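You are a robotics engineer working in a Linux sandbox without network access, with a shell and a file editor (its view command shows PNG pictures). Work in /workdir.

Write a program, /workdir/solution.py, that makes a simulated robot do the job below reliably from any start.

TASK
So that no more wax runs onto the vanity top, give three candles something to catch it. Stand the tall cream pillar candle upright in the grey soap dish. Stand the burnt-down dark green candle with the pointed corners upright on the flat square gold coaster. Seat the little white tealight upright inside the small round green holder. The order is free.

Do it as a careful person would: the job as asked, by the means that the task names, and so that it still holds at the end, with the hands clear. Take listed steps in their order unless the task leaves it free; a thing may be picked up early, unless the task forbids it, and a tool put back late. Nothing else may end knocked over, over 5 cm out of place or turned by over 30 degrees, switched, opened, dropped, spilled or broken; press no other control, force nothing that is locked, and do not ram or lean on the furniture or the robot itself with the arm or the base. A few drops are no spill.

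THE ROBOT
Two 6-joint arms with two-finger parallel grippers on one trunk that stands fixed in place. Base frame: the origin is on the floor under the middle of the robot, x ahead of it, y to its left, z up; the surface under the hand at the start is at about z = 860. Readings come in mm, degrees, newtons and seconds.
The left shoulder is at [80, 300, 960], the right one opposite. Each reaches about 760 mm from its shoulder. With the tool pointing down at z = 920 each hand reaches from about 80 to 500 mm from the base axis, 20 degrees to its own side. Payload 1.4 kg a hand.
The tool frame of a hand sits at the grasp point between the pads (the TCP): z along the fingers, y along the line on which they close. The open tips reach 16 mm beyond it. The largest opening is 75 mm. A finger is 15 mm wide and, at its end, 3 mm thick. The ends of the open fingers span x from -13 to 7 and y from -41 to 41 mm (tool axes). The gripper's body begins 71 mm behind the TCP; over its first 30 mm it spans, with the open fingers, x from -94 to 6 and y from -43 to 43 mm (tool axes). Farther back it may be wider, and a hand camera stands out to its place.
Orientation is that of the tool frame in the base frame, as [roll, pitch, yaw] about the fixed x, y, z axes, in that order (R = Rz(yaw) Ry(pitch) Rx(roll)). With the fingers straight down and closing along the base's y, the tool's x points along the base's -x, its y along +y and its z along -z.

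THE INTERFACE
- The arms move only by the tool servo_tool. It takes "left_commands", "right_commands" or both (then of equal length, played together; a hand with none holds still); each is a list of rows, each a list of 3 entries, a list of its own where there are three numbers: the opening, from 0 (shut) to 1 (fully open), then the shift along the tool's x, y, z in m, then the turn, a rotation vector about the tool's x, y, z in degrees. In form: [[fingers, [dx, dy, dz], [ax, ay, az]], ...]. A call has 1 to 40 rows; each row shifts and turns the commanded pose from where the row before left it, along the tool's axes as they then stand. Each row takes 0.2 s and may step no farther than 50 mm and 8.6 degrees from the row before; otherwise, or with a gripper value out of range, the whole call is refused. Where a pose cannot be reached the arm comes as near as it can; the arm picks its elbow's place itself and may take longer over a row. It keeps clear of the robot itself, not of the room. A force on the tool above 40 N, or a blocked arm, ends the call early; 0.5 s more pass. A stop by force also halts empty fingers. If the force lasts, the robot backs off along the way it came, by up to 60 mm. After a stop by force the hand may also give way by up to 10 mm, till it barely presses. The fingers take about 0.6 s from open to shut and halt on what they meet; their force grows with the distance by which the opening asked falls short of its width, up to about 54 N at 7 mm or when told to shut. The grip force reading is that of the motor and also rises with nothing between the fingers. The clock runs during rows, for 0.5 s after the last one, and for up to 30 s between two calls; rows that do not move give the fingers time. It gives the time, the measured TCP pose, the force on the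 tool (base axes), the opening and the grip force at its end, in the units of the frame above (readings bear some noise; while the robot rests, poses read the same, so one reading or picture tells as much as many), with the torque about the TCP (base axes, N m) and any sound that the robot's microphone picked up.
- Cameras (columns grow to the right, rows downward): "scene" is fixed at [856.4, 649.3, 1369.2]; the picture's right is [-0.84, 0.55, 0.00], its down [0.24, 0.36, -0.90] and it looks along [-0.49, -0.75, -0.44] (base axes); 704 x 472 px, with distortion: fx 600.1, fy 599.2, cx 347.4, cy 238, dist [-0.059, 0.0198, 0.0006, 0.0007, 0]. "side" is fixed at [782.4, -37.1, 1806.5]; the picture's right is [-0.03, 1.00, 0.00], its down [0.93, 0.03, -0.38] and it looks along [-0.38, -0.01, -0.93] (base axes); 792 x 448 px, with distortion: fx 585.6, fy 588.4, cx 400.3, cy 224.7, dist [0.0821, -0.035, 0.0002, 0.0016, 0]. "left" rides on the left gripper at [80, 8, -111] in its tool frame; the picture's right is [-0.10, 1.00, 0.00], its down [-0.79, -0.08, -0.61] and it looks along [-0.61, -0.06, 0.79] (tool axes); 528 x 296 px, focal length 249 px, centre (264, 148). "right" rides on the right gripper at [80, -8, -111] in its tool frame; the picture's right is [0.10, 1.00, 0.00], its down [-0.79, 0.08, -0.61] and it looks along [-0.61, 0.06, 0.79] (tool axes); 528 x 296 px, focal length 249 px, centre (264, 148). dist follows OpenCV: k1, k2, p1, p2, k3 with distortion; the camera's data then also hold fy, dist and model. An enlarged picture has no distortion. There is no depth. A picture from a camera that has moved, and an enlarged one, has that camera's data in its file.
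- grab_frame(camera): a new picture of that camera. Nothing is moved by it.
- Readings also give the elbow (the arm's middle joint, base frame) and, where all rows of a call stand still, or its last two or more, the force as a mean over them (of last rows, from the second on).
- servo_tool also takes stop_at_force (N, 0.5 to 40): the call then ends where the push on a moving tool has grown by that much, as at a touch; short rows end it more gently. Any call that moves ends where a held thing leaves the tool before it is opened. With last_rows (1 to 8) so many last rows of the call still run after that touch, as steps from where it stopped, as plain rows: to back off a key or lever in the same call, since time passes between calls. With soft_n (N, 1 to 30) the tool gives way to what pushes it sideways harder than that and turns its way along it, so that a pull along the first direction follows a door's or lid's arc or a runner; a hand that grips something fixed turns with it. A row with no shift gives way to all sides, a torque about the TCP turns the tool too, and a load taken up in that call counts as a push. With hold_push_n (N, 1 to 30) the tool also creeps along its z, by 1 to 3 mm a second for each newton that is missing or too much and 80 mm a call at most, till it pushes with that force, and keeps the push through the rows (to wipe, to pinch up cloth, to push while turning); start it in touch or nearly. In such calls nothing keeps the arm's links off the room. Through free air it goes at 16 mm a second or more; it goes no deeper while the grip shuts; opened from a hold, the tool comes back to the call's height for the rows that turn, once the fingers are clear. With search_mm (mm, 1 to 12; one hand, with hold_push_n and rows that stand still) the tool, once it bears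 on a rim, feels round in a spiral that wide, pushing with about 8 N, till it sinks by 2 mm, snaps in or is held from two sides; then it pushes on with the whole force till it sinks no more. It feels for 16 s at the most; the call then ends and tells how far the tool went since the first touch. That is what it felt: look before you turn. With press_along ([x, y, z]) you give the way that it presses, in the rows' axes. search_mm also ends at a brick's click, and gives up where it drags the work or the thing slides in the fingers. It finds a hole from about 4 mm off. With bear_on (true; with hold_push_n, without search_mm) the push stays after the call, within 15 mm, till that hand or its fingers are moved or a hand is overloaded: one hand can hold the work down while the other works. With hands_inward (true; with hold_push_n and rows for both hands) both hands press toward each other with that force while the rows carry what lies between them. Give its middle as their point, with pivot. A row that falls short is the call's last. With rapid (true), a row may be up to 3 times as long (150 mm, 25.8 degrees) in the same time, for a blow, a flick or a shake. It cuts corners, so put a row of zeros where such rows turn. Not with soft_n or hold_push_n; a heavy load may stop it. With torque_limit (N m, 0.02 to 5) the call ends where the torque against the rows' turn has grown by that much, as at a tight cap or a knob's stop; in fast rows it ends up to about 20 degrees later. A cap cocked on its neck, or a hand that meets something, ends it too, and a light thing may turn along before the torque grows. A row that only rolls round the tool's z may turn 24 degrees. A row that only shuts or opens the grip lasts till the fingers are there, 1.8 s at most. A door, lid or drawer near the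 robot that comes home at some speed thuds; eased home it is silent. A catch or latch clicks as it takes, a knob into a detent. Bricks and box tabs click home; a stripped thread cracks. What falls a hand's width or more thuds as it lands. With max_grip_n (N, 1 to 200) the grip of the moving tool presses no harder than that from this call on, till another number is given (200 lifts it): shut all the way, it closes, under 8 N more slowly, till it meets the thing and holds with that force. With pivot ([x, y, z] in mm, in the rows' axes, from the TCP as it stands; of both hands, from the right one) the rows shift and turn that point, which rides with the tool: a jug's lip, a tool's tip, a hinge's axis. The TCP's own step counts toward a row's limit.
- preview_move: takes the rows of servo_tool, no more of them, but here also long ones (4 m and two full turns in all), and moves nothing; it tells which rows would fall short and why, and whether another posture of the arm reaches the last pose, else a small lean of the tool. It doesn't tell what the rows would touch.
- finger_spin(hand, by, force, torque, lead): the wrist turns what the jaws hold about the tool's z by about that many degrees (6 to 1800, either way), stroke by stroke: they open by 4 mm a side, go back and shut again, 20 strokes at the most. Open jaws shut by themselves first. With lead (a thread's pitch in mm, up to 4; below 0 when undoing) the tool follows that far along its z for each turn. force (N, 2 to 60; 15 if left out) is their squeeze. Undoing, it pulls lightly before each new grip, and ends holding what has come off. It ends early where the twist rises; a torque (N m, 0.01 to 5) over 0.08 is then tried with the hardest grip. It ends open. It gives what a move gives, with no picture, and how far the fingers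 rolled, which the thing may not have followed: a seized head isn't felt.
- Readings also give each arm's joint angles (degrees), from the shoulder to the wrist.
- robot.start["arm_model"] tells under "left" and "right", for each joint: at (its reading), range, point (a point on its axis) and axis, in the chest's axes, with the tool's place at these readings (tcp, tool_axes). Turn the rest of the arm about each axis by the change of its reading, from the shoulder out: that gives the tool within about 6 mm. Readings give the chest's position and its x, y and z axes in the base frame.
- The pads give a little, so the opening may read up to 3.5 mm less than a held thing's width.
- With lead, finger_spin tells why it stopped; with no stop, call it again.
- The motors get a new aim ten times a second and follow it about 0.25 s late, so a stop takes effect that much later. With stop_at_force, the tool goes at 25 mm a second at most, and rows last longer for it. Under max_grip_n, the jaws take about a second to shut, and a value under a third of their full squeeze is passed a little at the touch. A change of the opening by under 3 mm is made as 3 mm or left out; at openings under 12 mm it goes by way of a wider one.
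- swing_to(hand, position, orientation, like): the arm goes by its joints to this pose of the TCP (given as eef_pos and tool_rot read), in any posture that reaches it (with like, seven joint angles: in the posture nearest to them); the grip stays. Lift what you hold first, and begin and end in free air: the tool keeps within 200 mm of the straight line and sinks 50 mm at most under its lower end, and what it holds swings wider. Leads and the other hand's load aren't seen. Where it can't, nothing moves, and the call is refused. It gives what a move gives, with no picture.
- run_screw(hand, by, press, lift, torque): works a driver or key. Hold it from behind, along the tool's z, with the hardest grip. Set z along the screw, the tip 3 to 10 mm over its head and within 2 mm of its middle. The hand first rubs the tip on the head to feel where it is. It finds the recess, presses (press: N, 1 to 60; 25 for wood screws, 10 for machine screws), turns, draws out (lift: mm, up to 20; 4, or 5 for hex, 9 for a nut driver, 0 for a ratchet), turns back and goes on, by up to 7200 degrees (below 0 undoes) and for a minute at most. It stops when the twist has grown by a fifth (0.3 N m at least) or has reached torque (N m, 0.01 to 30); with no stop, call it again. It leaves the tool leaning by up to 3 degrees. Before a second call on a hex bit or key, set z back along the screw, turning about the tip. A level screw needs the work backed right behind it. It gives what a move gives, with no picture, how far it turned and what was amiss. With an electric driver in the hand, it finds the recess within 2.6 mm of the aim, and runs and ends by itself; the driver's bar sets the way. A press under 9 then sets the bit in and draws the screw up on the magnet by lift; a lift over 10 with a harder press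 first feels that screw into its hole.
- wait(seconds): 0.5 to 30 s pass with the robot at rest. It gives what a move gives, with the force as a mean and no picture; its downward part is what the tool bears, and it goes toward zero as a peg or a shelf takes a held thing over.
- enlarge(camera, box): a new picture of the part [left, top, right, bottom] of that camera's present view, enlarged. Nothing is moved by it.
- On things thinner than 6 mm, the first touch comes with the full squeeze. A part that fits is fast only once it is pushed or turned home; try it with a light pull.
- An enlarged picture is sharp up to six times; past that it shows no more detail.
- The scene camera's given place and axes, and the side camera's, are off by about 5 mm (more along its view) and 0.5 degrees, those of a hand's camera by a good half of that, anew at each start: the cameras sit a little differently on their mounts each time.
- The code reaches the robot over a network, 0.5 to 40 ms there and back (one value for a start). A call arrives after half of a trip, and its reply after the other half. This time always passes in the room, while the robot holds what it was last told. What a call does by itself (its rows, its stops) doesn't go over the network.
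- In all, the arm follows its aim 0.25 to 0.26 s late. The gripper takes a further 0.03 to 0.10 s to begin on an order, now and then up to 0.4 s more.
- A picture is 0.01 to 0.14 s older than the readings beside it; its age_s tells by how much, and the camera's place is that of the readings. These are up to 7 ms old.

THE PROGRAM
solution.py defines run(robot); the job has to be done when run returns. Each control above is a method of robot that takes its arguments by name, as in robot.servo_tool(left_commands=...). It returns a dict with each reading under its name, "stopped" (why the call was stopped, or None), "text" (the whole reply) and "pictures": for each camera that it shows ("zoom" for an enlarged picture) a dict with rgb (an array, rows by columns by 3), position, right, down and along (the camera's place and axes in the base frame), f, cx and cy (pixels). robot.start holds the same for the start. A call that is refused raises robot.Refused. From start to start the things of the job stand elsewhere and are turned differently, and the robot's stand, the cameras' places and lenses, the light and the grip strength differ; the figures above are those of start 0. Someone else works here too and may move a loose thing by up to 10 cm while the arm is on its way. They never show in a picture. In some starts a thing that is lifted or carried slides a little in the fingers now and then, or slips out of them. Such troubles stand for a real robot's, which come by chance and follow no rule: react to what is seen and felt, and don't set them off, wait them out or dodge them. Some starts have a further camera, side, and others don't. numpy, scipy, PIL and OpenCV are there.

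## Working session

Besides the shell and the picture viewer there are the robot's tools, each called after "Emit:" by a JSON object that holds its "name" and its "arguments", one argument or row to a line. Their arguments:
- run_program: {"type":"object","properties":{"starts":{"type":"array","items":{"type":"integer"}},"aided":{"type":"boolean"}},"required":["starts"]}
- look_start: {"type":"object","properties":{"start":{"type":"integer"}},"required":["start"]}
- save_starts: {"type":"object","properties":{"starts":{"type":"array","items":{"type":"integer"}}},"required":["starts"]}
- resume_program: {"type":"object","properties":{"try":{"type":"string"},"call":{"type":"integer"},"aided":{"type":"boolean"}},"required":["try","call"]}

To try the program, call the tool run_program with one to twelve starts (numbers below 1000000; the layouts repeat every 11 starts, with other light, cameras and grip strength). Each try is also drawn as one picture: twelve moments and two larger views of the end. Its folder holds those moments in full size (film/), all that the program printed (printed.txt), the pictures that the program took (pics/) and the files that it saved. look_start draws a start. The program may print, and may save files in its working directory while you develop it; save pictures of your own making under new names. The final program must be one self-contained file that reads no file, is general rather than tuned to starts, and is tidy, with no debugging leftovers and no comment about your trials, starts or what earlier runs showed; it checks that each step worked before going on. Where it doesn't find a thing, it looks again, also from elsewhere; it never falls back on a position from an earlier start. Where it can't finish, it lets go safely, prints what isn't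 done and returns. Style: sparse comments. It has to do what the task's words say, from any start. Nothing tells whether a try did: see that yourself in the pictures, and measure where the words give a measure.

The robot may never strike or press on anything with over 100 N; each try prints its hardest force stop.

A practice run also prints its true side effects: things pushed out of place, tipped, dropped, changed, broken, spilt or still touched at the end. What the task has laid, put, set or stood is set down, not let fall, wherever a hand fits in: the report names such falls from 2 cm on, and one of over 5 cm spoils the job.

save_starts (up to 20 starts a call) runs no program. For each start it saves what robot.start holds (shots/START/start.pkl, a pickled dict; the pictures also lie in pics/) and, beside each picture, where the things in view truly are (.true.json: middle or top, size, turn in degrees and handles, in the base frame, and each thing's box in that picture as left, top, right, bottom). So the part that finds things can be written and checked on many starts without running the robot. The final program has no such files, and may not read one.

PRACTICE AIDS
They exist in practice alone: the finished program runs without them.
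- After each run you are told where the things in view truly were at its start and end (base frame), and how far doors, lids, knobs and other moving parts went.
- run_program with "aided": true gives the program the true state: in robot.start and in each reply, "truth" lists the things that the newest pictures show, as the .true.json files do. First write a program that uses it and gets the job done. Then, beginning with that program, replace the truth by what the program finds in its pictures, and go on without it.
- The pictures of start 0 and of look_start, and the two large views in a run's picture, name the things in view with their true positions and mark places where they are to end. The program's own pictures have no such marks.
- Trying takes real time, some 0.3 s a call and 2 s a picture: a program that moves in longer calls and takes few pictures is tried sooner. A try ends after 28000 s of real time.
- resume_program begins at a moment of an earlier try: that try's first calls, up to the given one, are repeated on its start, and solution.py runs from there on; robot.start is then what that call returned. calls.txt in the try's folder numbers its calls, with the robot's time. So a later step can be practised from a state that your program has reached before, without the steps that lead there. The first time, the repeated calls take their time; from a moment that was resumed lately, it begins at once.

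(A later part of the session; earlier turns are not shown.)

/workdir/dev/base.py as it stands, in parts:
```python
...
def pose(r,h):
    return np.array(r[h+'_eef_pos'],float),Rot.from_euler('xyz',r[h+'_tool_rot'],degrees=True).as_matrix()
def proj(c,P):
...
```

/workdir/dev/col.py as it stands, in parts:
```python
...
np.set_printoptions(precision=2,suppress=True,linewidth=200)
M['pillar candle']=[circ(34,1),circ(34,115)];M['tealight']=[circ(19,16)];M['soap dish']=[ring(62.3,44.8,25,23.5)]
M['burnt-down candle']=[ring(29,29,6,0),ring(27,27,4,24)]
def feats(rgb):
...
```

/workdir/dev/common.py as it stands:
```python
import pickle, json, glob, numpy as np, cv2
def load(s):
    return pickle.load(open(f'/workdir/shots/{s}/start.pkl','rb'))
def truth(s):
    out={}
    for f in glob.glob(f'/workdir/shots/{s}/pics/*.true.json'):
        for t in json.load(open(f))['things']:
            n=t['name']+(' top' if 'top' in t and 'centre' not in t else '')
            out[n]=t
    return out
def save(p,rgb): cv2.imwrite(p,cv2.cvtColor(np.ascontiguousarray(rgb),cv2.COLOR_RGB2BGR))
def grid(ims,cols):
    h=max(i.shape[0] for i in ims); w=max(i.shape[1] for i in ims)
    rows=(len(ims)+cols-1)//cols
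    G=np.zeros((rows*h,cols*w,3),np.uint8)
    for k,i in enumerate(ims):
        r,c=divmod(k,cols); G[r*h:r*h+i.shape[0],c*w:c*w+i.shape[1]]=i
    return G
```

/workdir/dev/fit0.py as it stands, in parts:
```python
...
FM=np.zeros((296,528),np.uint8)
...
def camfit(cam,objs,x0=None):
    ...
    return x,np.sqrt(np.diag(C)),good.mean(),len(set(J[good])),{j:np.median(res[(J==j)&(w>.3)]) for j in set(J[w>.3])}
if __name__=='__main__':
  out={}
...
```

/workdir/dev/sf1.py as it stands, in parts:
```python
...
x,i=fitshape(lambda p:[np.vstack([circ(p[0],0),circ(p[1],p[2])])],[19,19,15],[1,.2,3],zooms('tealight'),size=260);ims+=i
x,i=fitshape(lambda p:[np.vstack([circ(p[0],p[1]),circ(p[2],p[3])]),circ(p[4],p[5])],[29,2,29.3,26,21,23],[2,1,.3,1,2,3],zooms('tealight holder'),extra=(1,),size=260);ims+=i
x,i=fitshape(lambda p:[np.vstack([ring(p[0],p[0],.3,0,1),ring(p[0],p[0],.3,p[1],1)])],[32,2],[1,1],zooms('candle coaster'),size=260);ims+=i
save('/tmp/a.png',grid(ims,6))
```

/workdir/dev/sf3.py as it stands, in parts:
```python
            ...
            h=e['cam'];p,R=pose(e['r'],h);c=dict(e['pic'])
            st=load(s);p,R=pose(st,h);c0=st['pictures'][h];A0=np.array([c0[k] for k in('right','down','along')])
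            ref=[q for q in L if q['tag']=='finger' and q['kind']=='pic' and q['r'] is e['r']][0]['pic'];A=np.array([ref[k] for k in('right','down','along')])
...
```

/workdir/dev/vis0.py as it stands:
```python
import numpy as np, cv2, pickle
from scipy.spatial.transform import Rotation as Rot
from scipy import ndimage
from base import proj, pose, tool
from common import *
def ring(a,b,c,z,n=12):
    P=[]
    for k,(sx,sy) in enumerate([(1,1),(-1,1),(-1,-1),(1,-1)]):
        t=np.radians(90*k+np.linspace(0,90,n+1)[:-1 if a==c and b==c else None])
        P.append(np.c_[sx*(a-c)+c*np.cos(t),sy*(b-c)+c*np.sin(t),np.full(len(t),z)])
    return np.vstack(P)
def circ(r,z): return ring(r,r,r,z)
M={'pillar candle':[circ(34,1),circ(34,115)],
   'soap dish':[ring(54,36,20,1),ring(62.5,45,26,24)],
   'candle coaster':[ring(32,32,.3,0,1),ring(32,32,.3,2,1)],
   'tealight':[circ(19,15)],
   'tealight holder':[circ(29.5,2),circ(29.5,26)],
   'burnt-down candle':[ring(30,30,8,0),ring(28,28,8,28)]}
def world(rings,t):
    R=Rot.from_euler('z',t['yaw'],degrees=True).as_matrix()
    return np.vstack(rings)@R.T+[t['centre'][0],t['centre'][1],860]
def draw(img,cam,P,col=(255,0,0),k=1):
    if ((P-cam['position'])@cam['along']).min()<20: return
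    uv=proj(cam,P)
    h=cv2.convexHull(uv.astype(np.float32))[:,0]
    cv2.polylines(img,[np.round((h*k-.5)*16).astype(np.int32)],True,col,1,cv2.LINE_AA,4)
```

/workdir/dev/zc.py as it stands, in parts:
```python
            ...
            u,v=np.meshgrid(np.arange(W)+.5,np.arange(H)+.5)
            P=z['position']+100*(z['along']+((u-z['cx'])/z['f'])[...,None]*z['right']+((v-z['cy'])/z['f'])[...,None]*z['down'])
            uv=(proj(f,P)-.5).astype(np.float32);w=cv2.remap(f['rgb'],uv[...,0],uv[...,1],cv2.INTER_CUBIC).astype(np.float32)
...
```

View /tmp/a.png

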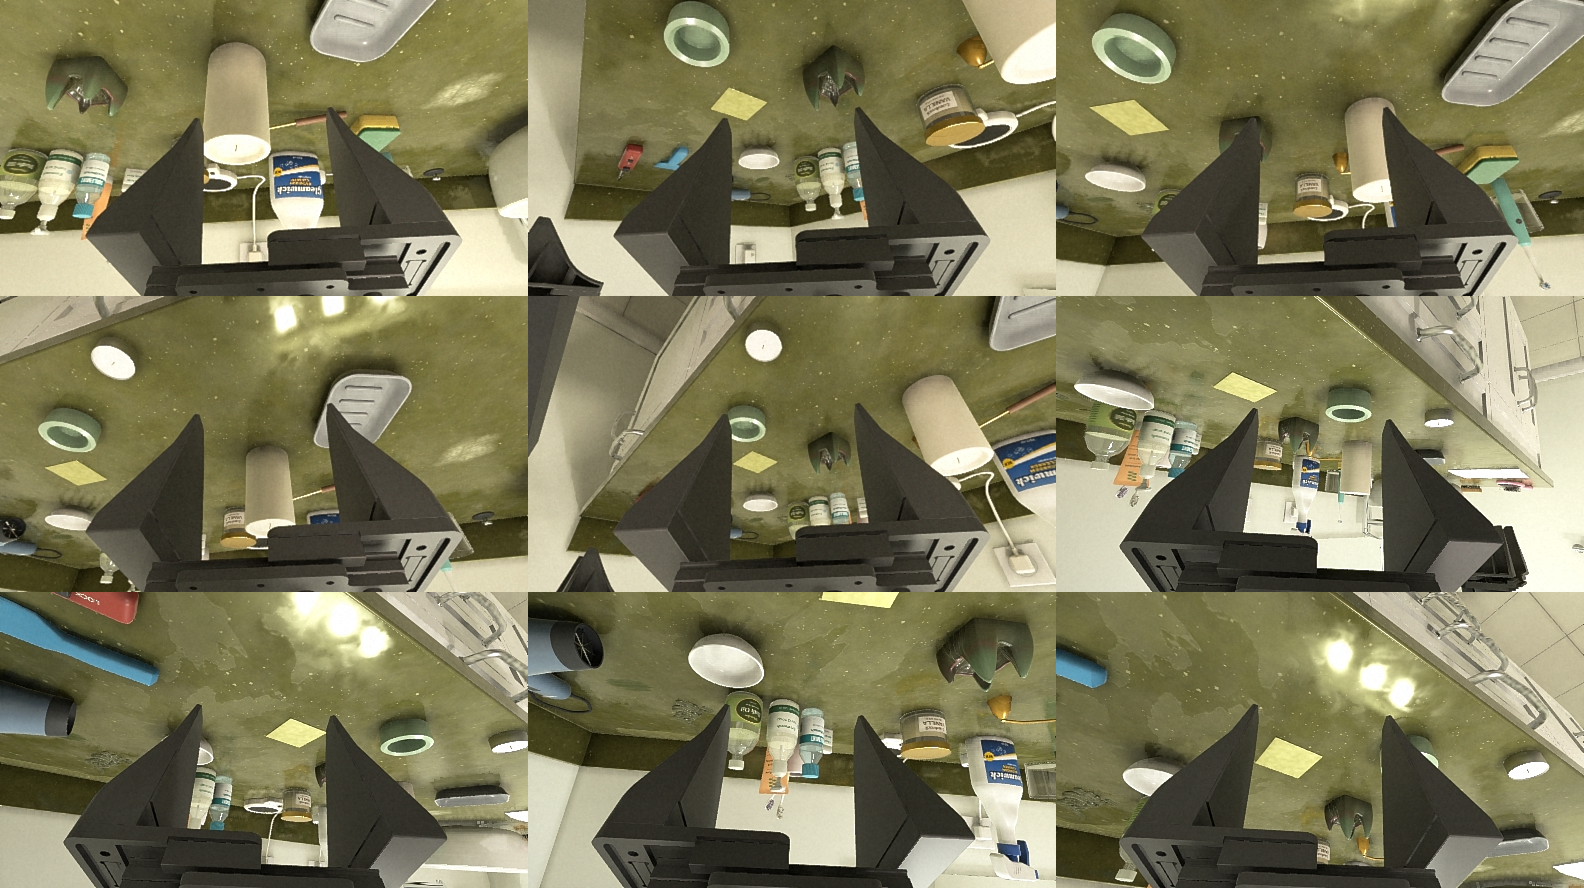

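```bash
mkdir -p /workdir/src; cd /workdir/src; cat > a_vision.py <<'E'
"""Stand three candles in their catchers.

Known shapes are fitted to outlines in the pictures. One Kalman filter holds the poses of the
things, the cameras and the hands, so that each look also corrects the arms' readings.
Lengths are in mm, angles in degrees; poses are 4 x 4 matrices.
"""
import itertools
from collections import namedtuple

import cv2
import numpy as np
from scipy.spatial import ConvexHull

TABLE = 860.0
AREA = np.array([[240.0, -450.0], [790.0, 520.0]])
HANDS = ("left", "right")
UP = np.array([0.0, 0.0, 1.0])
norm = np.linalg.norm


# ---------------------------------------------------------------- geometry

def rot(vector):
    return cv2.Rodrigues(np.radians(np.asarray(vector, float)))[0]


def turn_of(R):
    return np.degrees(cv2.Rodrigues(np.ascontiguousarray(R[:3, :3]))[0].ravel())


def frame(R, p):
    T = np.eye(4)
    T[:3, :3], T[:3, 3] = R, p
    return T


def inverse(T):
    return frame(T[:3, :3].T, -T[:3, :3].T @ T[:3, 3])


def apply(T, points):
    return points @ T[:3, :3].T + T[:3, 3]


def nudge(T, step):
    """Turn a pose about its own origin by step[:3] and shift it by step[3:], in its parent's axes."""
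    return frame(rot(step[:3]) @ T[:3, :3], T[:3, 3] + step[3:])


def step_between(A, B):
    return np.r_[turn_of(B[:3, :3] @ A[:3, :3].T), B[:3, 3] - A[:3, 3]]


def shifted(T, shift):
    return frame(T[:3, :3], T[:3, 3] + shift)


def lean_of(T):
    return np.degrees(np.arccos(np.clip(T[2, 2], -1, 1)))


def heading(vector):
    return np.degrees(np.arctan2(vector[1], vector[0]))


def wrap(angle, period=360):
    return (angle + period / 2) % period - period / 2


def tool_pose(reply, hand):
    roll, pitch, yaw = reply[hand + "_tool_rot"]
    return frame(rot([0, 0, yaw]) @ rot([0, pitch, 0]) @ rot([roll, 0, 0]), reply[hand + "_eef_pos"])


def camera_pose(picture):
    u, _, vt = np.linalg.svd(np.array([picture[k] for k in ("right", "down", "along")], float).T)
    return frame(u @ vt, picture["position"])


# ---------------------------------------------------------------- shapes

def ring(a, b, corner, z, n=12):
    """Points round a level rectangle of half sides a and b with rounded corners."""
    arcs = []
    for k, (sx, sy) in enumerate([(1, 1), (-1, 1), (-1, -1), (1, -1)]):
        t = np.radians(90 * k + np.linspace(0, 90, n + 1))
        arcs.append(np.c_[sx * (a - corner) + corner * np.cos(t),
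                          sy * (b - corner) + corner * np.sin(t), np.full(n + 1, z)])
    return np.vstack(arcs)


def circle(radius, z, n=12):
    return ring(radius, radius, radius, z, n)


def box(xs, ys, zs):
    return np.array(list(itertools.product(xs, ys, zs)), float)


def wall(*rings):
    """Convex pieces of the hollow body that lies between these rings."""
    loops = np.stack(rings, 1)
    return [np.vstack(pair) for pair in zip(loops, np.roll(loops, -1, 0)) if norm(pair[0] - pair[1]) > 1]


def horn(sx, sy, tip, height, width):
    def square(low, high, corner, z):
        return ring((high - low) / 2, (high - low) / 2, corner, z, 2) + [(high + low) / 2, (high + low) / 2, 0]
    foot = 27.7 - width
    return np.vstack([square(foot, 27.7, 2, 23.7),
                      square((foot + tip) / 2 - 1.7, tip / 2 + 16.3, 4.5, (23.7 + height) / 2),
                      square(tip - 2.2, tip + 2.2, 2.1, height - 2),
                      square(tip - 0.8, tip + 0.8, 0.7, height)]) * [sx, sy, 1]


class Shape:
    """Convex parts whose joint outline shows in a picture, and convex solids that hide other things.

    colour gives the low and high bounds of brightness, green and blue, relative to the vanity top.
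    period is the turn after which it looks the same (0: round); slack is the model's error.
    """

    def __init__(self, parts, colour, period=0, slack=0.3, solids=None):
        self.parts, self.colour, self.period, self.slack = parts, np.array(colour, float), period, slack
        self.solids = parts if solids is None else solids
        self.planes = [ConvexHull(s).equations for s in self.solids]
        self.own_planes = [ConvexHull(p).equations for p in parts] if len(parts) > 1 else []
        self.points = np.vstack(self.solids)
        self.radius = norm(self.points[:, :2], axis=1).max()
        self.height = self.points[:, 2].max()
        seen = np.vstack(parts)
        self.middle = (seen.min(0) + seen.max(0)) / 2


def fingers(gap):
    tip = np.vstack([box((-5.7, 6.7), (0, 2.7), (15.7,)), box((-25.4, 6.7), (0, 7.4), (-11.4,))])
    root = np.vstack([tip[4:], box((-80, 6.4), (6, 26), (-55,))])
    parts = [(p + [0, gap / 2, 0]) * [1, side, 1] for side in (1, -1) for p in (tip, root)]
    body = box((-94, 12), (-70, 70), (-55, -101))
    return Shape(parts, [(-1.3, -0.1, 0.15), (-0.1, 0.12, 0.55)], solids=parts + [body])


SHAPES = {
    "pillar candle": Shape(
        [np.vstack([circle(33, 0), circle(34, 1.3), circle(34, 114.2), circle(32.7, 115.5)])],
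        [(0.0, -0.11, 0.17), (1.0, 0.06, 0.6)], solids=[np.vstack([circle(34, 0, 4), circle(34, 115.5, 4)])]),
    "soap dish": Shape(
        [np.vstack([ring(53, 35, 22.7, 1.7), ring(62.3, 44.8, 25, 23.5)])],
        [(-0.35, -0.03, 0.27), (0.8, 0.07, 0.6)], period=180, slack=0.5,
        solids=wall(ring(53, 35, 22.7, 0, 2), ring(62.3, 44.8, 25, 23.5, 2), ring(59, 41.5, 22, 23.5, 2))),
    "green candle": Shape(
        [np.vstack([ring(29.2, 29.2, 5, 0.5, 3), ring(27.7, 27.7, 2, 23.7, 3)]), horn(1, 1, 18, 46.7, 15),
         horn(-1, 1, 18.5, 53.6, 17), horn(-1, -1, 19.2, 63, 22), horn(1, -1, 20, 39.5, 12.5)],
        [(-1.3, -0.08, 0.11), (-0.1, 0.15, 0.4)], period=360, slack=0.8),
    "coaster": Shape(
        [box((-32, 32), (-32, 32), (2,))], [(0.38, -0.06, -0.12), (0.95, 0.06, 0.2)], period=90,
        solids=[box((-32, 32), (-32, 32), (0, 2))]),
    "tealight": Shape(
        [circle(19, 16)], [(0.35, -0.04, 0.32), (1.1, 0.06, 0.62)],
        solids=[np.vstack([circle(19, 0, 4), circle(19, 16, 4)])]),
    "holder": Shape(
        [np.vstack([circle(28.8, 0), circle(29.9, 26)])], [(-0.6, 0.075, 0.14), (0.9, 0.25, 0.48)], slack=0.4,
        solids=wall(circle(29, 0, 3), circle(29.9, 26, 3), circle(22.3, 26, 3), circle(22, 0, 3))),
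}


def ray_hits(eye, points, planes, limit):
    """Whether the rays from eye enter a convex solid before limit times their way to the points."""
    start = planes[:, :3] @ eye + planes[:, 3]
    rate = (points - eye) @ planes[:, :3].T
    t = -start / np.where(abs(rate) < 1e-9, 1e-9, rate)
    enter = np.where(rate < 0, t, 0).max(1)
    return enter < np.minimum(np.where(rate >= 0, t, np.inf).min(1), limit)


# ---------------------------------------------------------------- pictures

def sample(image, pixels):
    grid = (pixels.reshape(-1, pixels.shape[-2], 2) - 0.5).astype(np.float32)
    values = cv2.remap(image, grid, None, cv2.INTER_LINEAR, borderMode=cv2.BORDER_REPLICATE)
    return values.reshape(pixels.shape[:-1] + image.shape[2:])


class View:
    """One picture with its lens. Points are given in the camera's axes."""

    def __init__(self, camera, picture):
        self.camera = camera
        self.focal = np.array([picture["f"], picture.get("fy", picture["f"])], float)
        self.centre = np.array([picture["cx"], picture["cy"]], float)
        self.distortion = picture.get("dist", (0, 0, 0, 0, 0))
        rgb = np.asarray(picture["rgb"], np.float32)
        self.size = np.array(rgb.shape[1::-1])
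        self.rgb = cv2.GaussianBlur(rgb, (0, 0), 0.8)
        red, green, blue = np.moveaxis(np.log(self.rgb + 8), 2, 0)
        tones = np.dstack([green, green - red, blue - (red + green) / 2])
        olive = (tones[..., 2] < -0.33) & (abs(tones[..., 1]) < 0.25) & (green < 5.2)
        self.tones = tones - (np.median(tones[olive], 0) if olive.mean() > 0.03 else (4.8, -0.02, -0.48))

    def pixels(self, points):
        x, y = np.moveaxis(np.clip(points[..., :2] / np.maximum(points[..., 2:], 1), -3, 3), -1, 0)
        k1, k2, p1, p2, _ = self.distortion
        r2 = x * x + y * y
        k = 1 + k1 * np.minimum(r2, 1) + k2 * np.minimum(r2, 1) ** 2
        bent = np.stack([x * k + 2 * p1 * x * y + p2 * (r2 + 2 * x * x),
                         y * k + 2 * p2 * x * y + p1 * (r2 + 2 * y * y)], -1)
        return bent * self.focal + self.centre

    def shows(self, pixels, margin=3):
        return ((pixels > margin) & (pixels < self.size - margin)).all(-1)

    def likeness(self, shape):
        low, high = shape.colour
        off = np.maximum(0, np.maximum(low - self.tones, self.tones - high)) / (0.12, 0.025, 0.05)
        return np.exp(-0.5 * (off ** 2).sum(-1)).astype(np.float32)

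    def outline(self, shape, pose, count):
        """Points on the shape's outline, in its own axes, and their outward normals in the picture."""
        eye = inverse(pose)[:3, 3]
        points, normals = [], []
        for index, part in enumerate(shape.parts):
            flat = self.pixels(apply(pose, part))
            order = cv2.convexHull(flat.astype(np.float32), returnPoints=False)[:, 0]
            corners = part[order]
            sides = np.roll(flat[order], -1, 0) - flat[order]
            lengths = norm(sides, axis=1) + 1e-9
            ends = np.cumsum(lengths)
            if index == 0:
                spacing = ends[-1] / count
            along = np.arange(spacing / 2, ends[-1], spacing)
            k = np.searchsorted(ends, along)
            share = 1 - (ends[k] - along) / lengths[k]
            on = corners[k] + share[:, None] * (np.roll(corners, -1, 0)[k] - corners[k])
            out = sides[k, ::-1] * [1, -1] / lengths[k, None]
            beside = on + np.c_[out, np.zeros(len(k))] @ pose[:3, :3] * 0.3
            free = np.ones(len(k), bool)
            for other, planes in enumerate(shape.own_planes):
                if other != index:
                    free &= ~ray_hits(eye, beside, planes, np.inf)
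            points.append(on[free])
            normals.append(out[free])
        return np.vstack(points), np.vstack(normals)

    def edges(self, like, pixels, normals, reach, scale):
        """The most likely edge along each normal: its offset in pixels, and how clear it is (0 to 1)."""
        offsets = np.linspace(-reach, reach, 2 * int(max(12, 1.5 * reach)) + 1)
        n = normals[:, None]
        line = pixels[:, None] + offsets[:, None] * n
        half, side = max(0.7, 0.25 * scale), max(2.0, 0.8 * scale)
        inner, outer = sample(self.rgb, line - half * n), sample(self.rgb, line + half * n)
        jump = norm(inner - outer, axis=-1)
        contrast = jump / ((inner + outer).mean(-1) / 2 + 40)
        fits = (0.15 + sample(like, line - side * n)) * (1.3 - sample(like, line + side * n))
        peak = np.zeros_like(jump, bool)
        peak[:, 1:-1] = (jump[:, 1:-1] > jump[:, :-2]) & (jump[:, 1:-1] >= jump[:, 2:])
        score = peak * np.sqrt(np.minimum(contrast, 0.5)) * fits * np.exp(-0.5 * (offsets / reach) ** 2)
        rows, k = np.arange(len(line)), score.argmax(1).clip(1, len(offsets) - 2)
        a, b, c = jump[rows, k - 1], jump[rows, k], jump[rows, k + 1]
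        fine = np.clip((c - a) / (2 * np.maximum(2 * b - a - c, 1e-6)), -0.5, 0.5)
        clear = peak[rows, k] * np.clip(contrast[rows, k] / 0.06 - 0.5, 0, 1) * np.minimum(1, 4 * fits[rows, k])
        return offsets[k] + fine * (offsets[1] - offsets[0]), clear


# ---------------------------------------------------------------- estimation

Match = namedtuple("Match", "names points normals targets weights scale quality cover")


class Belief:
    """Poses with one joint covariance. A hand's pose is the error of its reading, in the tool's axes."""

    def __init__(self):
        self.pose, self.parent, self.slot, self.reading, self.mount = {}, {}, {}, {}, {}
        self.shapes = dict(SHAPES)
        self.cov = np.zeros((0, 0))

    def put(self, name, pose, spread, parent=None):
        if name not in self.slot:
            self.slot[name] = np.arange(6) + len(self.cov)
            self.cov = np.pad(self.cov, (0, 6))
        self.cov[self.slot[name], :] = self.cov[:, self.slot[name]] = 0
        self.pose[name], self.parent[name] = pose, parent
        self.loosen(name, spread)

    def loosen(self, name, spread):
        self.cov[self.slot[name], self.slot[name]] += np.square(spread)

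    def read(self, hand, pose):
        step = step_between(self.reading.get(hand, pose), pose)
        self.loosen(hand, np.sqrt(norm(step[:3]) / 30 + norm(step[3:]) / 200) * np.repeat([0.5, 2.0], 3))
        self.reading[hand] = pose

    def world(self, name, steps=None):
        pose = nudge(self.pose[name], steps[name]) if steps and name in steps else self.pose[name]
        if name in self.reading:
            return self.reading[name] @ pose
        return self.world(self.parent[name], steps) @ pose if self.parent[name] else pose

    def eye(self, camera, steps=None):
        return self.world(camera, steps) @ self.mount.get(camera, np.eye(4))

    def seen_from(self, camera, names, step):
        """The pose of names[0] in the camera's axes, once all the names are nudged by step."""
        steps = dict(zip(names, step.reshape(-1, 6)))
        return inverse(self.eye(camera, steps)) @ self.world(names[0], steps)

    def chain(self, name, camera):
        return list(dict.fromkeys(n for n in (name, self.parent[name], camera) if n))

    def prior(self, names, extra=np.zeros(6)):
        index = np.concatenate([self.slot[n] for n in names])
        return self.cov[np.ix_(index, index)] + np.diag(np.r_[np.square(extra), np.zeros(len(index) - 6)])

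    def hidden(self, name, camera, points):
        """Which points, in the camera's axes, lie behind another thing or a hand."""
        eye = self.eye(camera)
        out = np.zeros(len(points), bool)
        for other, shape in self.shapes.items():
            if other != name and other in self.pose:
                local = inverse(self.world(other)) @ eye
                ends = apply(local, points)
                limit = 1 - 2 / norm(points, axis=1)
                for planes in shape.planes:
                    out |= ray_hits(local[:3, 3], ends, planes, limit)
        return out

    def solve(self, view, match, prior, step, rounds, softness=None):
        """Gauss-Newton steps on matched edges; gives the step, its covariance and the cost."""
        def offsets(s):
            pose = self.seen_from(view.camera, match.names, s)
            return ((view.pixels(apply(pose, match.points)) - match.targets) * match.normals).sum(1)

        slack = self.shapes[match.names[0]].slack * match.scale
        sigma = np.hypot(0.6 * slack, 0.3)
        # The last unknown is the outline's common offset, by which blur and model errors swell it.
        stiffness = np.linalg.inv(np.pad(prior, (0, 1)) + np.diag(np.r_[0 * step, (0.5 * sigma) ** 2]))
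        x = np.r_[step, 0]
        for _ in range(rounds):
            now = offsets(x[:-1])
            slope = np.array([(offsets(x[:-1] + e) - now) / 1e-3 for e in np.eye(len(step)) * 1e-3]
                             + [np.ones(len(now))]).T
            now = now + x[-1]
            weights = match.weights / sigma ** 2 / (1 + (now / (softness or 1.5 * sigma)) ** 2)
            cov = np.linalg.inv(stiffness + slope.T @ (slope * weights[:, None]))
            x = x - cov @ (stiffness @ x + slope.T @ (weights * now))
        cost = x @ stiffness @ x + match.weights @ ((offsets(x[:-1]) + x[-1]) / sigma).clip(-6, 6) ** 2
        return x[:-1], cov[:-1, :-1], cost

    def match(self, name, view, like, start, extra, reach):
        """Draw the shape's outline onto the edges, beginning at the step start."""
        shape, names = self.shapes[name], self.chain(name, view.camera)
        prior = self.prior(names, extra)
        step = np.r_[start, np.zeros(len(prior) - 6)]
        for share in (1, 0.7, 0.5, 0.3, 0.2, 0.15, None):
            pose = self.seen_from(view.camera, names, step)
            if apply(pose, np.vstack(shape.parts))[:, 2].min() < 20:
                return None
            scale = view.focal[0] / apply(pose, shape.middle)[2]
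            tolerance = np.hypot(1.3 * shape.slack * scale, 0.6)
            span = max(reach * scale * share, 2 * tolerance) if share else 4 * tolerance
            points, normals = view.outline(shape, pose, 80)
            total = len(points)
            pixels = view.pixels(apply(pose, points))
            visible = view.shows(pixels) & ~self.hidden(name, view.camera, apply(pose, points))
            if name not in SHAPES:
                visible &= points[:, 2] > -45
            if visible.sum() < 0.25 * total:
                return None
            points, normals, pixels = points[visible], normals[visible], pixels[visible]
            offsets, clear = view.edges(like, pixels, normals, span, scale)
            good = clear * (abs(offsets) < tolerance)
            match = Match(names, points, normals, pixels + offsets[:, None] * normals,
                          (clear if share else clear * (abs(offsets) < 2 * tolerance)) * 14 / total,
                          scale, good.mean(), len(points) / total)
            if share:
                step = self.solve(view, match, prior, step, 2, 0.3 * span)[0]
        return match, step

    def absorb(self, view, match, step, extra):
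        """Update all poses by a match; the thing counts as moved if its old pose can't explain it."""
        name = match.names[0]
        loose = self.solve(view, match, self.prior(match.names, extra), step, 2)
        tight = self.solve(view, match, self.prior(match.names), loose[0], 6, 1e3)
        moved = tight[2] > loose[2] + 25
        if moved:
            self.loosen(name, extra)
        prior = self.prior(match.names)
        step, cov, _ = self.solve(view, match, prior, (loose if moved else tight)[0], 2)
        gain = self.cov[:, np.concatenate([self.slot[n] for n in match.names])] @ np.linalg.inv(prior)
        self.cov = self.cov - gain @ (prior - cov) @ gain.T
        self.cov = (self.cov + self.cov.T) / 2
        change = gain @ step
        for other, slot in self.slot.items():
            self.pose[other] = nudge(self.pose[other], change[slot])
        return moved

    def covered(self, name, view):
        """A mask of the pixels that the hands and what they hold take up."""
        mask = np.zeros(view.size[::-1], np.float32)
        for other, shape in self.shapes.items():
            if other != name and self.parent.get(other):
                pose = inverse(self.eye(view.camera)) @ self.world(other)
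                for solid in shape.solids:
                    if apply(pose, solid)[:, 2].min() > 0:
                        hull = cv2.convexHull(view.pixels(apply(pose, solid)).astype(np.float32))
                        cv2.fillConvexPoly(mask, hull.astype(np.int32), 1)
        return mask

    def scan(self, name, view, like, area, rotations, height, count):
        """The poses over an area of the top at which the shape's outline best parts its colour from others."""
        shape, to_camera = self.shapes[name], inverse(self.eye(view.camera))
        free = 1 - self.covered(name, view)
        blurred = cv2.GaussianBlur(like * free, (0, 0), 3)
        pitch = 3.0 + shape.radius / 30
        tile = box(np.arange(-6, 6) * pitch, np.arange(-6, 6) * pitch, (0,))
        found = []
        for x, y in itertools.product(*(np.arange(low, high + 6 * pitch, 12 * pitch) for low, high in area.T)):
            spots = tile + [x, y, height]
            middles = apply(to_camera, spots + rotations[0] @ shape.middle)
            pixels = view.pixels(middles)
            keep = view.shows(pixels, -20) & (middles[:, 2] > shape.radius + 40)
            keep &= (sample(blurred, pixels) > 0.1) | (sample(free, pixels) < 0.5)
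            keep &= ((spots[:, :2] >= area[0]) & (spots[:, :2] <= area[1])).all(1)
            if not keep.any():
                continue
            spots, gap = spots[keep], max(2.0, 0.8 * pitch * view.focal[0] / middles[keep, 2].mean())
            for R in rotations:
                points, normals = view.outline(shape, to_camera @ frame(R, spots.mean(0)), 32)
                pixels = view.pixels(apply(to_camera, spots[:, None] + points @ R.T))
                inner, outer = pixels - gap * normals, pixels + gap * normals
                weights = view.shows(pixels) * sample(free, inner) * sample(free, outer)
                core = sample(like, 0.6 * pixels + 0.4 * pixels.mean(1, keepdims=True))
                gains = 0.7 * sample(like, inner) + 0.3 * core - sample(like, outer)
                scores = (weights * gains).sum(1) / np.maximum(weights.sum(1), 0.6 * len(points))
                found += [(scores[k], frame(R, spots[k])) for k in np.argsort(-scores)[:2] if scores[k] > 0.15]
        best = []
        for _, pose in sorted(found, key=lambda f: -f[0]):
            steps = [step_between(pose, other) for other in best]
            if len(best) < count and all(norm(s[3:]) > 12 or norm(s[:3]) > 40 for s in steps):
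                best.append(pose)
        return best
E
cat > ../dev/t1.py <<'E'
import sys,time; sys.path.insert(0,'/workdir/src')
from a_vision import *
from common import *
np.set_printoptions(precision=2,suppress=True,linewidth=200)
TN={'pillar candle':'pillar candle','soap dish':'soap dish','green candle':'burnt-down candle','coaster':'candle coaster','tealight':'tealight','holder':'tealight holder'}
def tpose(T,n):
    t=T[TN[n]];y=t['yaw']+(90 if n=='green candle' else 0)
    return frame(rot([0,0,y]),[t['centre'][0],t['centre'][1]+(1.5 if n=='green candle' else 0),860])
STAND=[.15,.15,1,1,1,.2];MOVED=np.array([0,0,40,80,80,0.])
def rots(sh): return [rot([0,0,a]) for a in np.arange(0,sh.period or 1,15)]
if __name__=='__main__':
  for s in map(int,sys.argv[1:]):
    d=load(s);T=truth(s)
    for c in('scene','side'):
        B=Belief();B.put(c,camera_pose(d['pictures'][c]),[.5]*3+[6]*3);v=View(c,d['pictures'][c]);out=[];t0=time.time()
        for n,sh in SHAPES.items():
            like=v.likeness(sh);cands=B.scan(n,v,like,AREA,rots(sh),860,4);o=[]
            for P in cands:
                B.put(n,P,STAND);m=B.match(n,v,like,np.zeros(6),MOVED,5)
                if m:
                    e=step_between(tpose(T,n),nudge(P,m[1][:6]));ok=norm(e[3:])<32
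                    o.append(('*' if ok else '')+'%d'%(100*m[0].quality)+('y' if ok and sh.period and abs(wrap(e[2],sh.period))>6 else ''))
            B.pose.pop(n,None);out.append((n[:4]+' '+' '.join(o)).ljust(24))
        print(str(s).rjust(2),c[:2],''.join(out),'%.1fs'%(time.time()-t0))
E
cd ../dev; python t1.py $(seq 0 19)
```

```text
Still running in the background as job /tmp/bash_jobs.1000/3eab80873498 (pid 1686).
```

```bash
cat /tmp/bash_jobs.1000/3eab80873498/stdout /tmp/bash_jobs.1000/3eab80873498/stderr; top -bn1 | head -12
```

```text
top - 10:11:12 up 58 min,  0 users,  load average: 1.03, 0.90, 0.56
Tasks: 82 total, 2 running, 80 sleep, 0 d-sleep, 0 stopped, 0 zombie
%Cpu(s): 50.0 us,  4.8 sy,  0.0 ni, 40.5 id,  0.0 wa,  0.0 hi,  0.0 si,  4.8 st 
MiB Mem :   3984.7 total,   3716.8 free,    336.1 used,    111.1 buff/cache     
MiB Swap:      0.0 total,      0.0 free,      0.0 used.   3648.6 avail Mem 

  PID USER      PR  NI    VIRT    RES    SHR S  %CPU  %MEM     TIME+ COMMAND
 1692 agent     20   0  524008 138884  48024 R  96.8   3.4   9:18.84 python3.13
  442 root      20   0   21892  16216   5604 S   4.8   0.4   0:18.45 python3.13
 1695 root      20   0       0      0      0 I   4.8   0.0   0:03.18 kdamond.0
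 1713 agent     20   0    8484   5572   3312 R   4.8   0.1   0:00.01 top
    1 root      10 -10   65596  13252  10128 S   0.0   0.3   0:15.77 process_a+
```

```bash
kill -- -$(cat /tmp/bash_jobs.1000/3eab80873498/pid); cd /workdir/dev; timeout 300 python -u -m cProfile -s tottime t1.py 0 | head -30
```

```text
 0 sc pill *100 *58 *8 25     soap *68 27 51 19       gree *38 *37y 36 24     coas *94 *95 *21y 23    teal *100 51 41 28      hold *68 24              19.0s
 0 si pill *97 27 31 35       soap *100 26 27 20      gree 54 56 60 61        coas *100 *100 *47 26   teal *61 27 24 15       hold *68 *24             19.5s
         10607960 function calls (10593323 primitive calls) in 39.520 seconds

   Ordered by: internal time

   ncalls  tottime  percall  cumtime  percall filename:lineno(function)
   157120    5.621    0.000    7.365    0.000 a_vision.py:167(ray_hits)
    66056    5.020    0.000    8.372    0.000 a_vision.py:200(pixels)
    12317    4.187    0.000   23.281    0.002 a_vision.py:217(outline)
   437225    2.803    0.000    2.803    0.000 {method 'reduce' of 'numpy.ufunc' objects}
       12    2.252    0.188   35.722    2.977 a_vision.py:409(scan)
    67017    1.929    0.000    1.929    0.000 {remap}
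    87484    1.640    0.000    2.243    0.000 numeric.py:1219(roll)
    67736    1.300    0.000    1.726    0.000 _index_tricks_impl.py:344(__getitem__)
    66980    1.040    0.000    1.040    0.000 a_vision.py:41(apply)
   219602    0.895    0.000    1.310    0.000 numeric.py:1420(normalize_axis_tuple)
    43741    0.839    0.000    0.839    0.000 {convexHull}
    66058    0.724    0.000    0.799    0.000 shape_base.py:380(stack)
    67017    0.517    0.000    2.778    0.000 a_vision.py:178(sample)
    38277    0.489    0.000    0.489    0.000 {Rodrigues}
    66058    0.469    0.000    1.567    0.000 numeric.py:1482(moveaxis)
    15187    0.426    0.000    1.084    0.000 a_vision.py:209(shows)
    67244    0.411    0.000    0.417    0.000 _methods.py:98(_clip)
       12    0.390    0.032    0.495    0.041 a_vision.py:212(likeness)
    44438    0.360    0.000    0.666    0.000 _linalg.py:2623(norm)
   112306    0.296    0.000    0.296    0.000 {method 'astype' of 'numpy.ndarray' objects}
    43741    0.257    0.000    0.257    0.000 {method 'cumsum' of 'numpy.ndarray' objects}
   157938    0.255    0.000    0.255    0.000 {built-in method builtins.abs}
    26092    0.248    0.000    1.118    0.000 _methods.py:117(_mean)
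```

```bash
cd /workdir/src; python - <<'E'
s=open('a_vision.py').read()
i=s.index('    def scan(')
s=s[:i]+'''    def scan(self, name, view, like, area, rotations, height, count):
        """The poses over an area of the top at which the shape's outline best parts its colour from others."""
        shape, to_camera = self.shapes[name], inverse(self.eye(view.camera))
        free = 1 - self.covered(name, view)

        def best_near(centre, R, pitch):
            spots = box(np.arange(-6, 7) * pitch, np.arange(-6, 7) * pitch, (0,)) + centre
            middles = apply(to_camera, spots + R @ shape.middle)
            keep = view.shows(view.pixels(middles), -20) & (middles[:, 2] > shape.radius + 40)
            keep &= ((spots[:, :2] >= area[0]) & (spots[:, :2] <= area[1])).all(1)
            if not keep.any():
                return -1, None
            spots, gap = spots[keep], max(2.0, 0.8 * pitch * view.focal[0] / middles[keep, 2].mean())
            points, normals = view.outline(shape, to_camera @ frame(R, spots.mean(0)), 32)
            pixels = view.pixels(apply(to_camera, spots[:, None] + points @ R.T))
            inner, outer = pixels - gap * normals, pixels + gap * normals
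            weights = view.shows(pixels) * sample(free, inner) * sample(free, outer)
            core = sample(like, 0.6 * pixels + 0.4 * pixels.mean(1, keepdims=True))
            gains = 0.7 * sample(like, inner) + 0.3 * core - sample(like, outer)
            scores = (weights * gains).sum(1) / np.maximum(weights.sum(1), 0.6 * len(points))
            return scores.max(), frame(R, spots[scores.argmax()])

        def distinct(found, most):
            poses = []
            for score, pose in sorted(found, key=lambda f: -f[0]):
                if score > 0.1 and len(poses) < most and all(
                        norm(s[3:]) > 15 or norm(s[:3]) > 40 for s in (step_between(pose, p) for p in poses)):
                    poses.append(pose)
            return poses

        pitch = 3 + shape.radius / 12
        tiles = itertools.product(*(np.arange(a + 6 * pitch, b + 6 * pitch, 13 * pitch) for a, b in area.T))
        rough = distinct([best_near((x, y, height), rotations[0], pitch) for x, y in tiles], count)
        return distinct([best_near(pose[:3, 3], R, 0.45 * pitch) for pose in rough for R in rotations], count)
'''
open('a_vision.py','w').write(s)
E
cat > ../dev/ov.py <<'E'
import numpy as np,cv2
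def overlay(rgb,px,m,tol,text='',size=260,like=None):
    c=(px.max(0)+px.min(0))/2;r=(px.max(0)-px.min(0)).max()*.62+3;k=size/2/r
    A=np.array([[k,0,size/2-c[0]*k+(k-1)/2],[0,k,size/2-c[1]*k+(k-1)/2]])
    im=cv2.warpAffine(np.ascontiguousarray(rgb),A,(size,size),flags=cv2.INTER_LINEAR)
    res=((m.targets-px)*m.normals).sum(1)
    for u,t,w,e in zip(px,m.targets,m.weights,res):
        f=lambda p:tuple(np.round(((p-c)*k+size/2-.5)*16).astype(int))
        g=abs(e)<tol and w>.5*m.weights.max()
        if not g: cv2.line(im,f(u),f(t),(255,0,255),1,cv2.LINE_AA,4)
        cv2.circle(im,f(u),16,(0,255,255) if g else (255,0,0),-1,cv2.LINE_AA,4)
    for i,l in enumerate(text.split('\n')):
        cv2.putText(im,l,(3,13+14*i),0,.42,(0,0,0),3);cv2.putText(im,l,(3,13+14*i),0,.42,(255,255,255),1)
    if like is not None:
        l=cv2.warpAffine(like,A,(size,size));im=np.vstack([im,np.dstack([(l*255).astype(np.uint8)]*3)])
    return im
E
cat > ../dev/t2.py <<'E'
from t1 import *
from ov import overlay
n=sys.argv[1];ims=[]
for s in map(int,sys.argv[2:]):
    d=load(s);T=truth(s)
    for c in('scene','side'):
        B=Belief();B.put(c,camera_pose(d['pictures'][c]),[.5]*3+[6]*3);v=View(c,d['pictures'][c]);sh=SHAPES[n]
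        like=v.likeness(sh);P=tpose(T,n);cands=B.scan(n,v,like,P[:2,3]+[[-30],[30]],[P[:3,:3]],860,1)
        B.put(n,cands[0] if cands else P,STAND);o=B.match(n,v,like,np.zeros(6),MOVED,5)
        if not o:continue
        m,st=o;px=v.pixels(apply(B.seen_from(c,m.names,st),m.points))
        ims.append(overlay(d['pictures'][c]['rgb'],px,m,np.hypot(1.3*sh.slack*m.scale,.6),'%d %s %.2f %d'%(s,c,m.quality,len(cands)),190,like))
save('/tmp/a.png',grid(ims,8))
E
cd ../dev; timeout 300 python -u t1.py 0 1; python t2.py 'green candle' 0 1 2 3 4 5 6 7; cp /tmp/a.png /tmp/b.png;  python t2.py 'holder' 0 1 2 3 4 5 6 7
```

```text
 0 sc pill *100 *59 5 22      soap *87 51 22 19       gree *36 *37y 31 33     coas *94 *93 24 11      teal *100 51 39 12      hold *68 15 20           2.9s
 0 si pill *97 30 27 33       soap *100 29 27 37      gree 62 57 60 56        coas *100 *100 22 16    teal *58 32 25 27       hold *68 12              2.7s
 1 sc pill *96 *59 17 20      soap 47 17 29 27        gree 37 25 25 35        coas *94 *93 38 *49     teal 56 *77 32 40       hold *91 12 25           2.8s
 1 si pill *98 44 32 26       soap 30 41 43 31        gree 54 56 52 40        coas *98 *100 31 25     teal *100 36 7 18       hold *92 24 14 18        2.6s
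```

View /tmp/b.png

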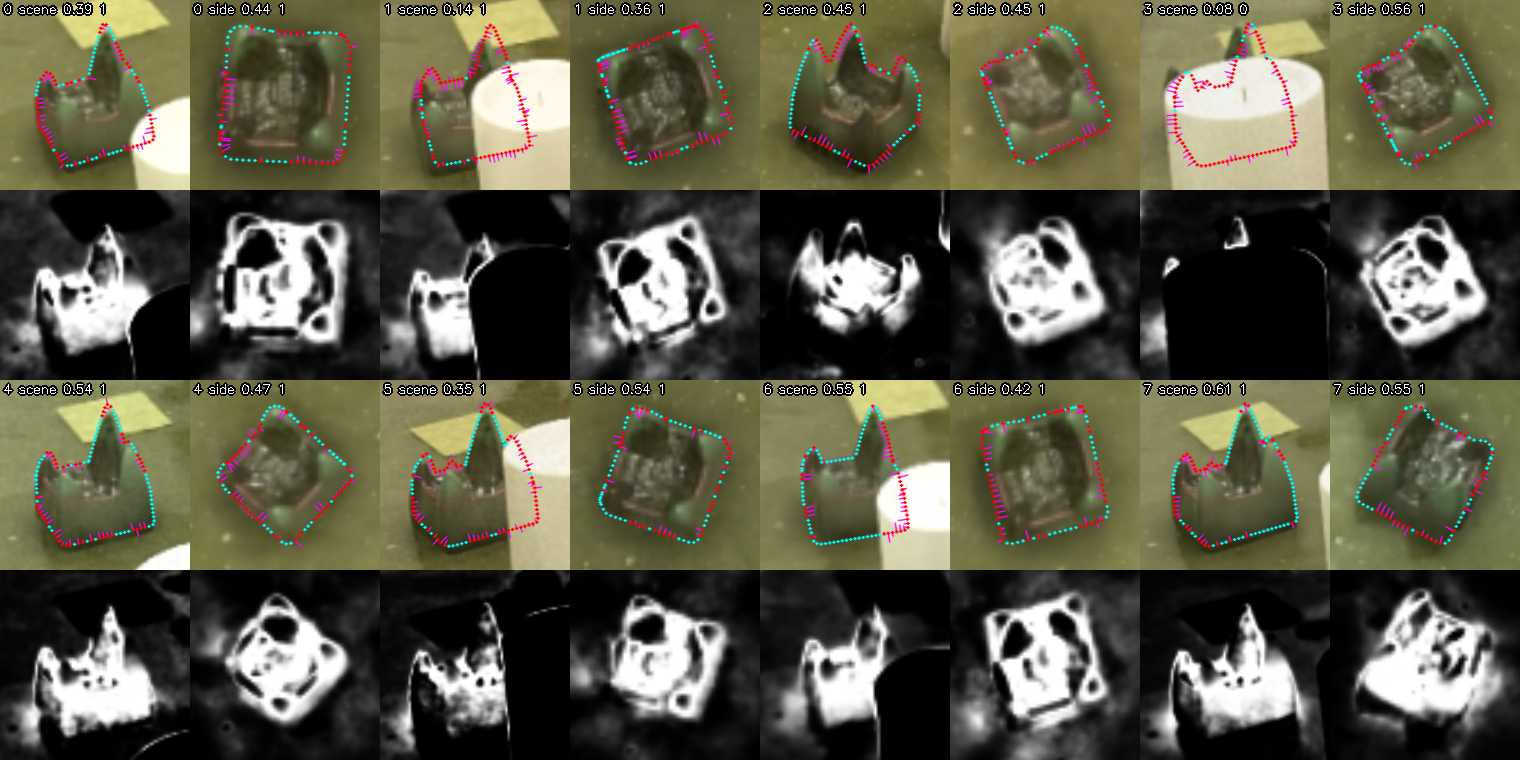

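View /tmp/a.png

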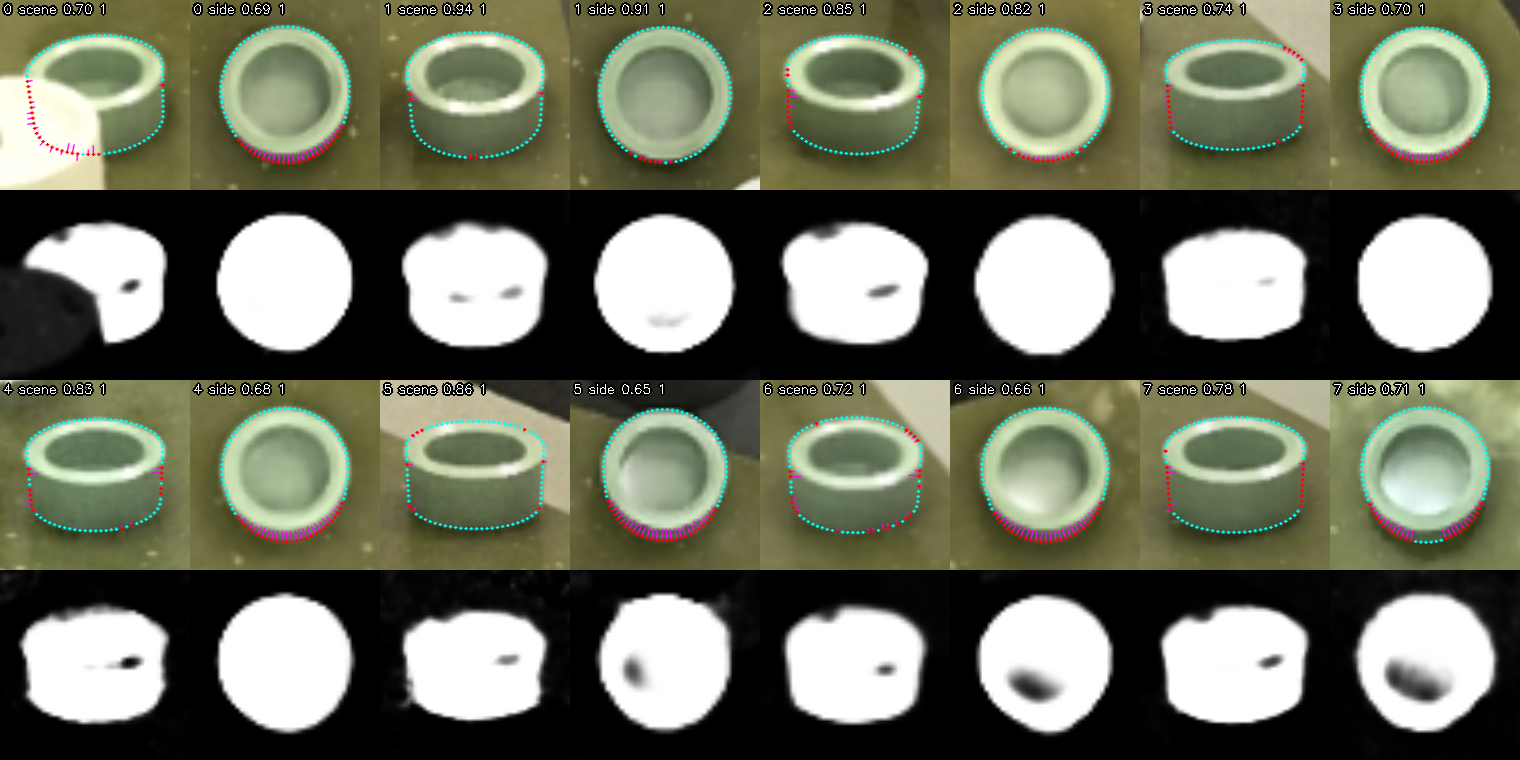

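```bash
cd /workdir/dev; cat > lab.py <<'E'
from t1 import *
import fit0
S={n:[] for n in list(SHAPES)+['bg']+['near '+n for n in SHAPES]}
rng=np.random.default_rng(0)
def add(c,pic,T,extra=None,w=1):
    v=View(c,pic);E=inverse(camera_pose(pic));H,W=v.tones.shape[:2];ms={}
    for n,sh in SHAPES.items():
        m=np.zeros((H,W),np.uint8);m2=m.copy()
        for parts,mm in((sh.parts,m),(sh.solids+sh.parts,m2)):
          for p in parts:
            X=apply(E@tpose(T,n),p)
            if X[:,2].min()>20: cv2.fillConvexPoly(mm,np.round(cv2.convexHull(v.pixels(X).astype(np.float32))[:,0]-.5).astype(np.int32),1)
        ms[n]=(m,m2)
    tab=np.zeros((H,W),np.uint8);X=apply(E,box(np.arange(400,800,5),np.arange(-450,520,5),(860,)));X=X[X[:,2]>30];px=v.pixels(X);px=px[v.shows(px)].astype(int);tab[px[:,1],px[:,0]]=1;tab=cv2.dilate(tab,np.ones((7,7)))
    ex=np.zeros((H,W),np.uint8) if extra is None else extra
    allm=sum(cv2.dilate(q[1],np.ones((5,5))) for q in ms.values())+ex
    def take(k,mask,n=400):
        F=v.tones[mask]
        if len(F)>30:S[k].append(F[rng.integers(len(F),size=n)])
    for n,(m,m2) in ms.items():
        o=sum(cv2.dilate(q[1],np.ones((5,5))) for k,q in ms.items() if k!=n)+ex
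        i=(cv2.erode(m,np.ones((3,3)))>0)&(o==0)
        if i.sum()>.5*m.sum() and m.sum()>50:
            take(n,i);r=int(np.sqrt(m.sum())*.15+3)*2+1
            take('near '+n,(cv2.dilate(m,np.ones((r,r)))>0)&(allm==0))
    take('bg',(tab>0)&(allm==0),1500)
out=pickle.load(open('camfit.pkl','rb'));FM=fit0.FM.copy()
for s in (2,8,17):
    L=pickle.load(open(f'../runs/004_start{s}/log.pkl','rb'));T=truth(s)
    for (s_,i),o in out.items():
        if s_==s and o and o[2]>.7 and o[3]>=3 and L[i]['tag']=='cal': add('hand',fit0.moved(L[i]['pic'],o[0]),T,FM)
M=fit0.M;M['tealight']=[fit0.circ(19,16)]
for s in range(20):
    d=load(s);T=truth(s)
    for c in('scene','side'):
        cam=d['pictures'][c];fit0.FM=np.zeros(cam['rgb'].shape[:2],np.uint8)
        o=fit0.camfit(cam,[fit0.world(M[n],T[n]) for n in M])
        if o and o[2]>.55: add(c,fit0.moved(cam,o[0]),T)
pickle.dump({k:np.vstack(v) for k,v in S.items()},open('lab.pkl','wb'));print({k:len(v) for k,v in S.items()})
E
python lab.py; cat > lab2.py <<'E'
from t1 import *
S=pickle.load(open('lab.pkl','rb'));ims=[]
for a,b,ra,rb in((0,2,(-1.6,1.2),(-.3,.7)),(1,2,(-.25,.3),(-.3,.7)),(0,1,(-1.6,1.2),(-.25,.3))):
  for n,sh in SHAPES.items():
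    def h(X): 
        H=np.histogram2d(X[:,b],X[:,a],bins=125,range=(rb,ra))[0][::-1]/len(X)*4e4;return np.clip(np.log1p(H)*70,0,255)
    im=cv2.resize(np.dstack([h(S['near '+n]),h(S[n]),h(S['bg'])]).astype(np.uint8),(250,250),interpolation=0)
    f=lambda v:(int((v[a]-ra[0])/(ra[1]-ra[0])*250),int(250-(v[b]-rb[0])/(rb[1]-rb[0])*250))
    cv2.rectangle(im,f(sh.colour[0]),f(sh.colour[1]),(255,255,255));cv2.putText(im,n+' '+'LGB'[a]+'LGB'[b],(3,12),0,.45,(255,255,255));ims.append(im)
save('/tmp/a.png',grid(ims,6))
E
python lab2.py
```

```text
{'pillar candle': 90, 'soap dish': 86, 'green candle': 74, 'coaster': 87, 'tealight': 89, 'holder': 92, 'bg': 111, 'near pillar candle': 90, 'near soap dish': 86, 'near green candle': 74, 'near coaster': 87, 'near tealight': 89, 'near holder': 92}
```

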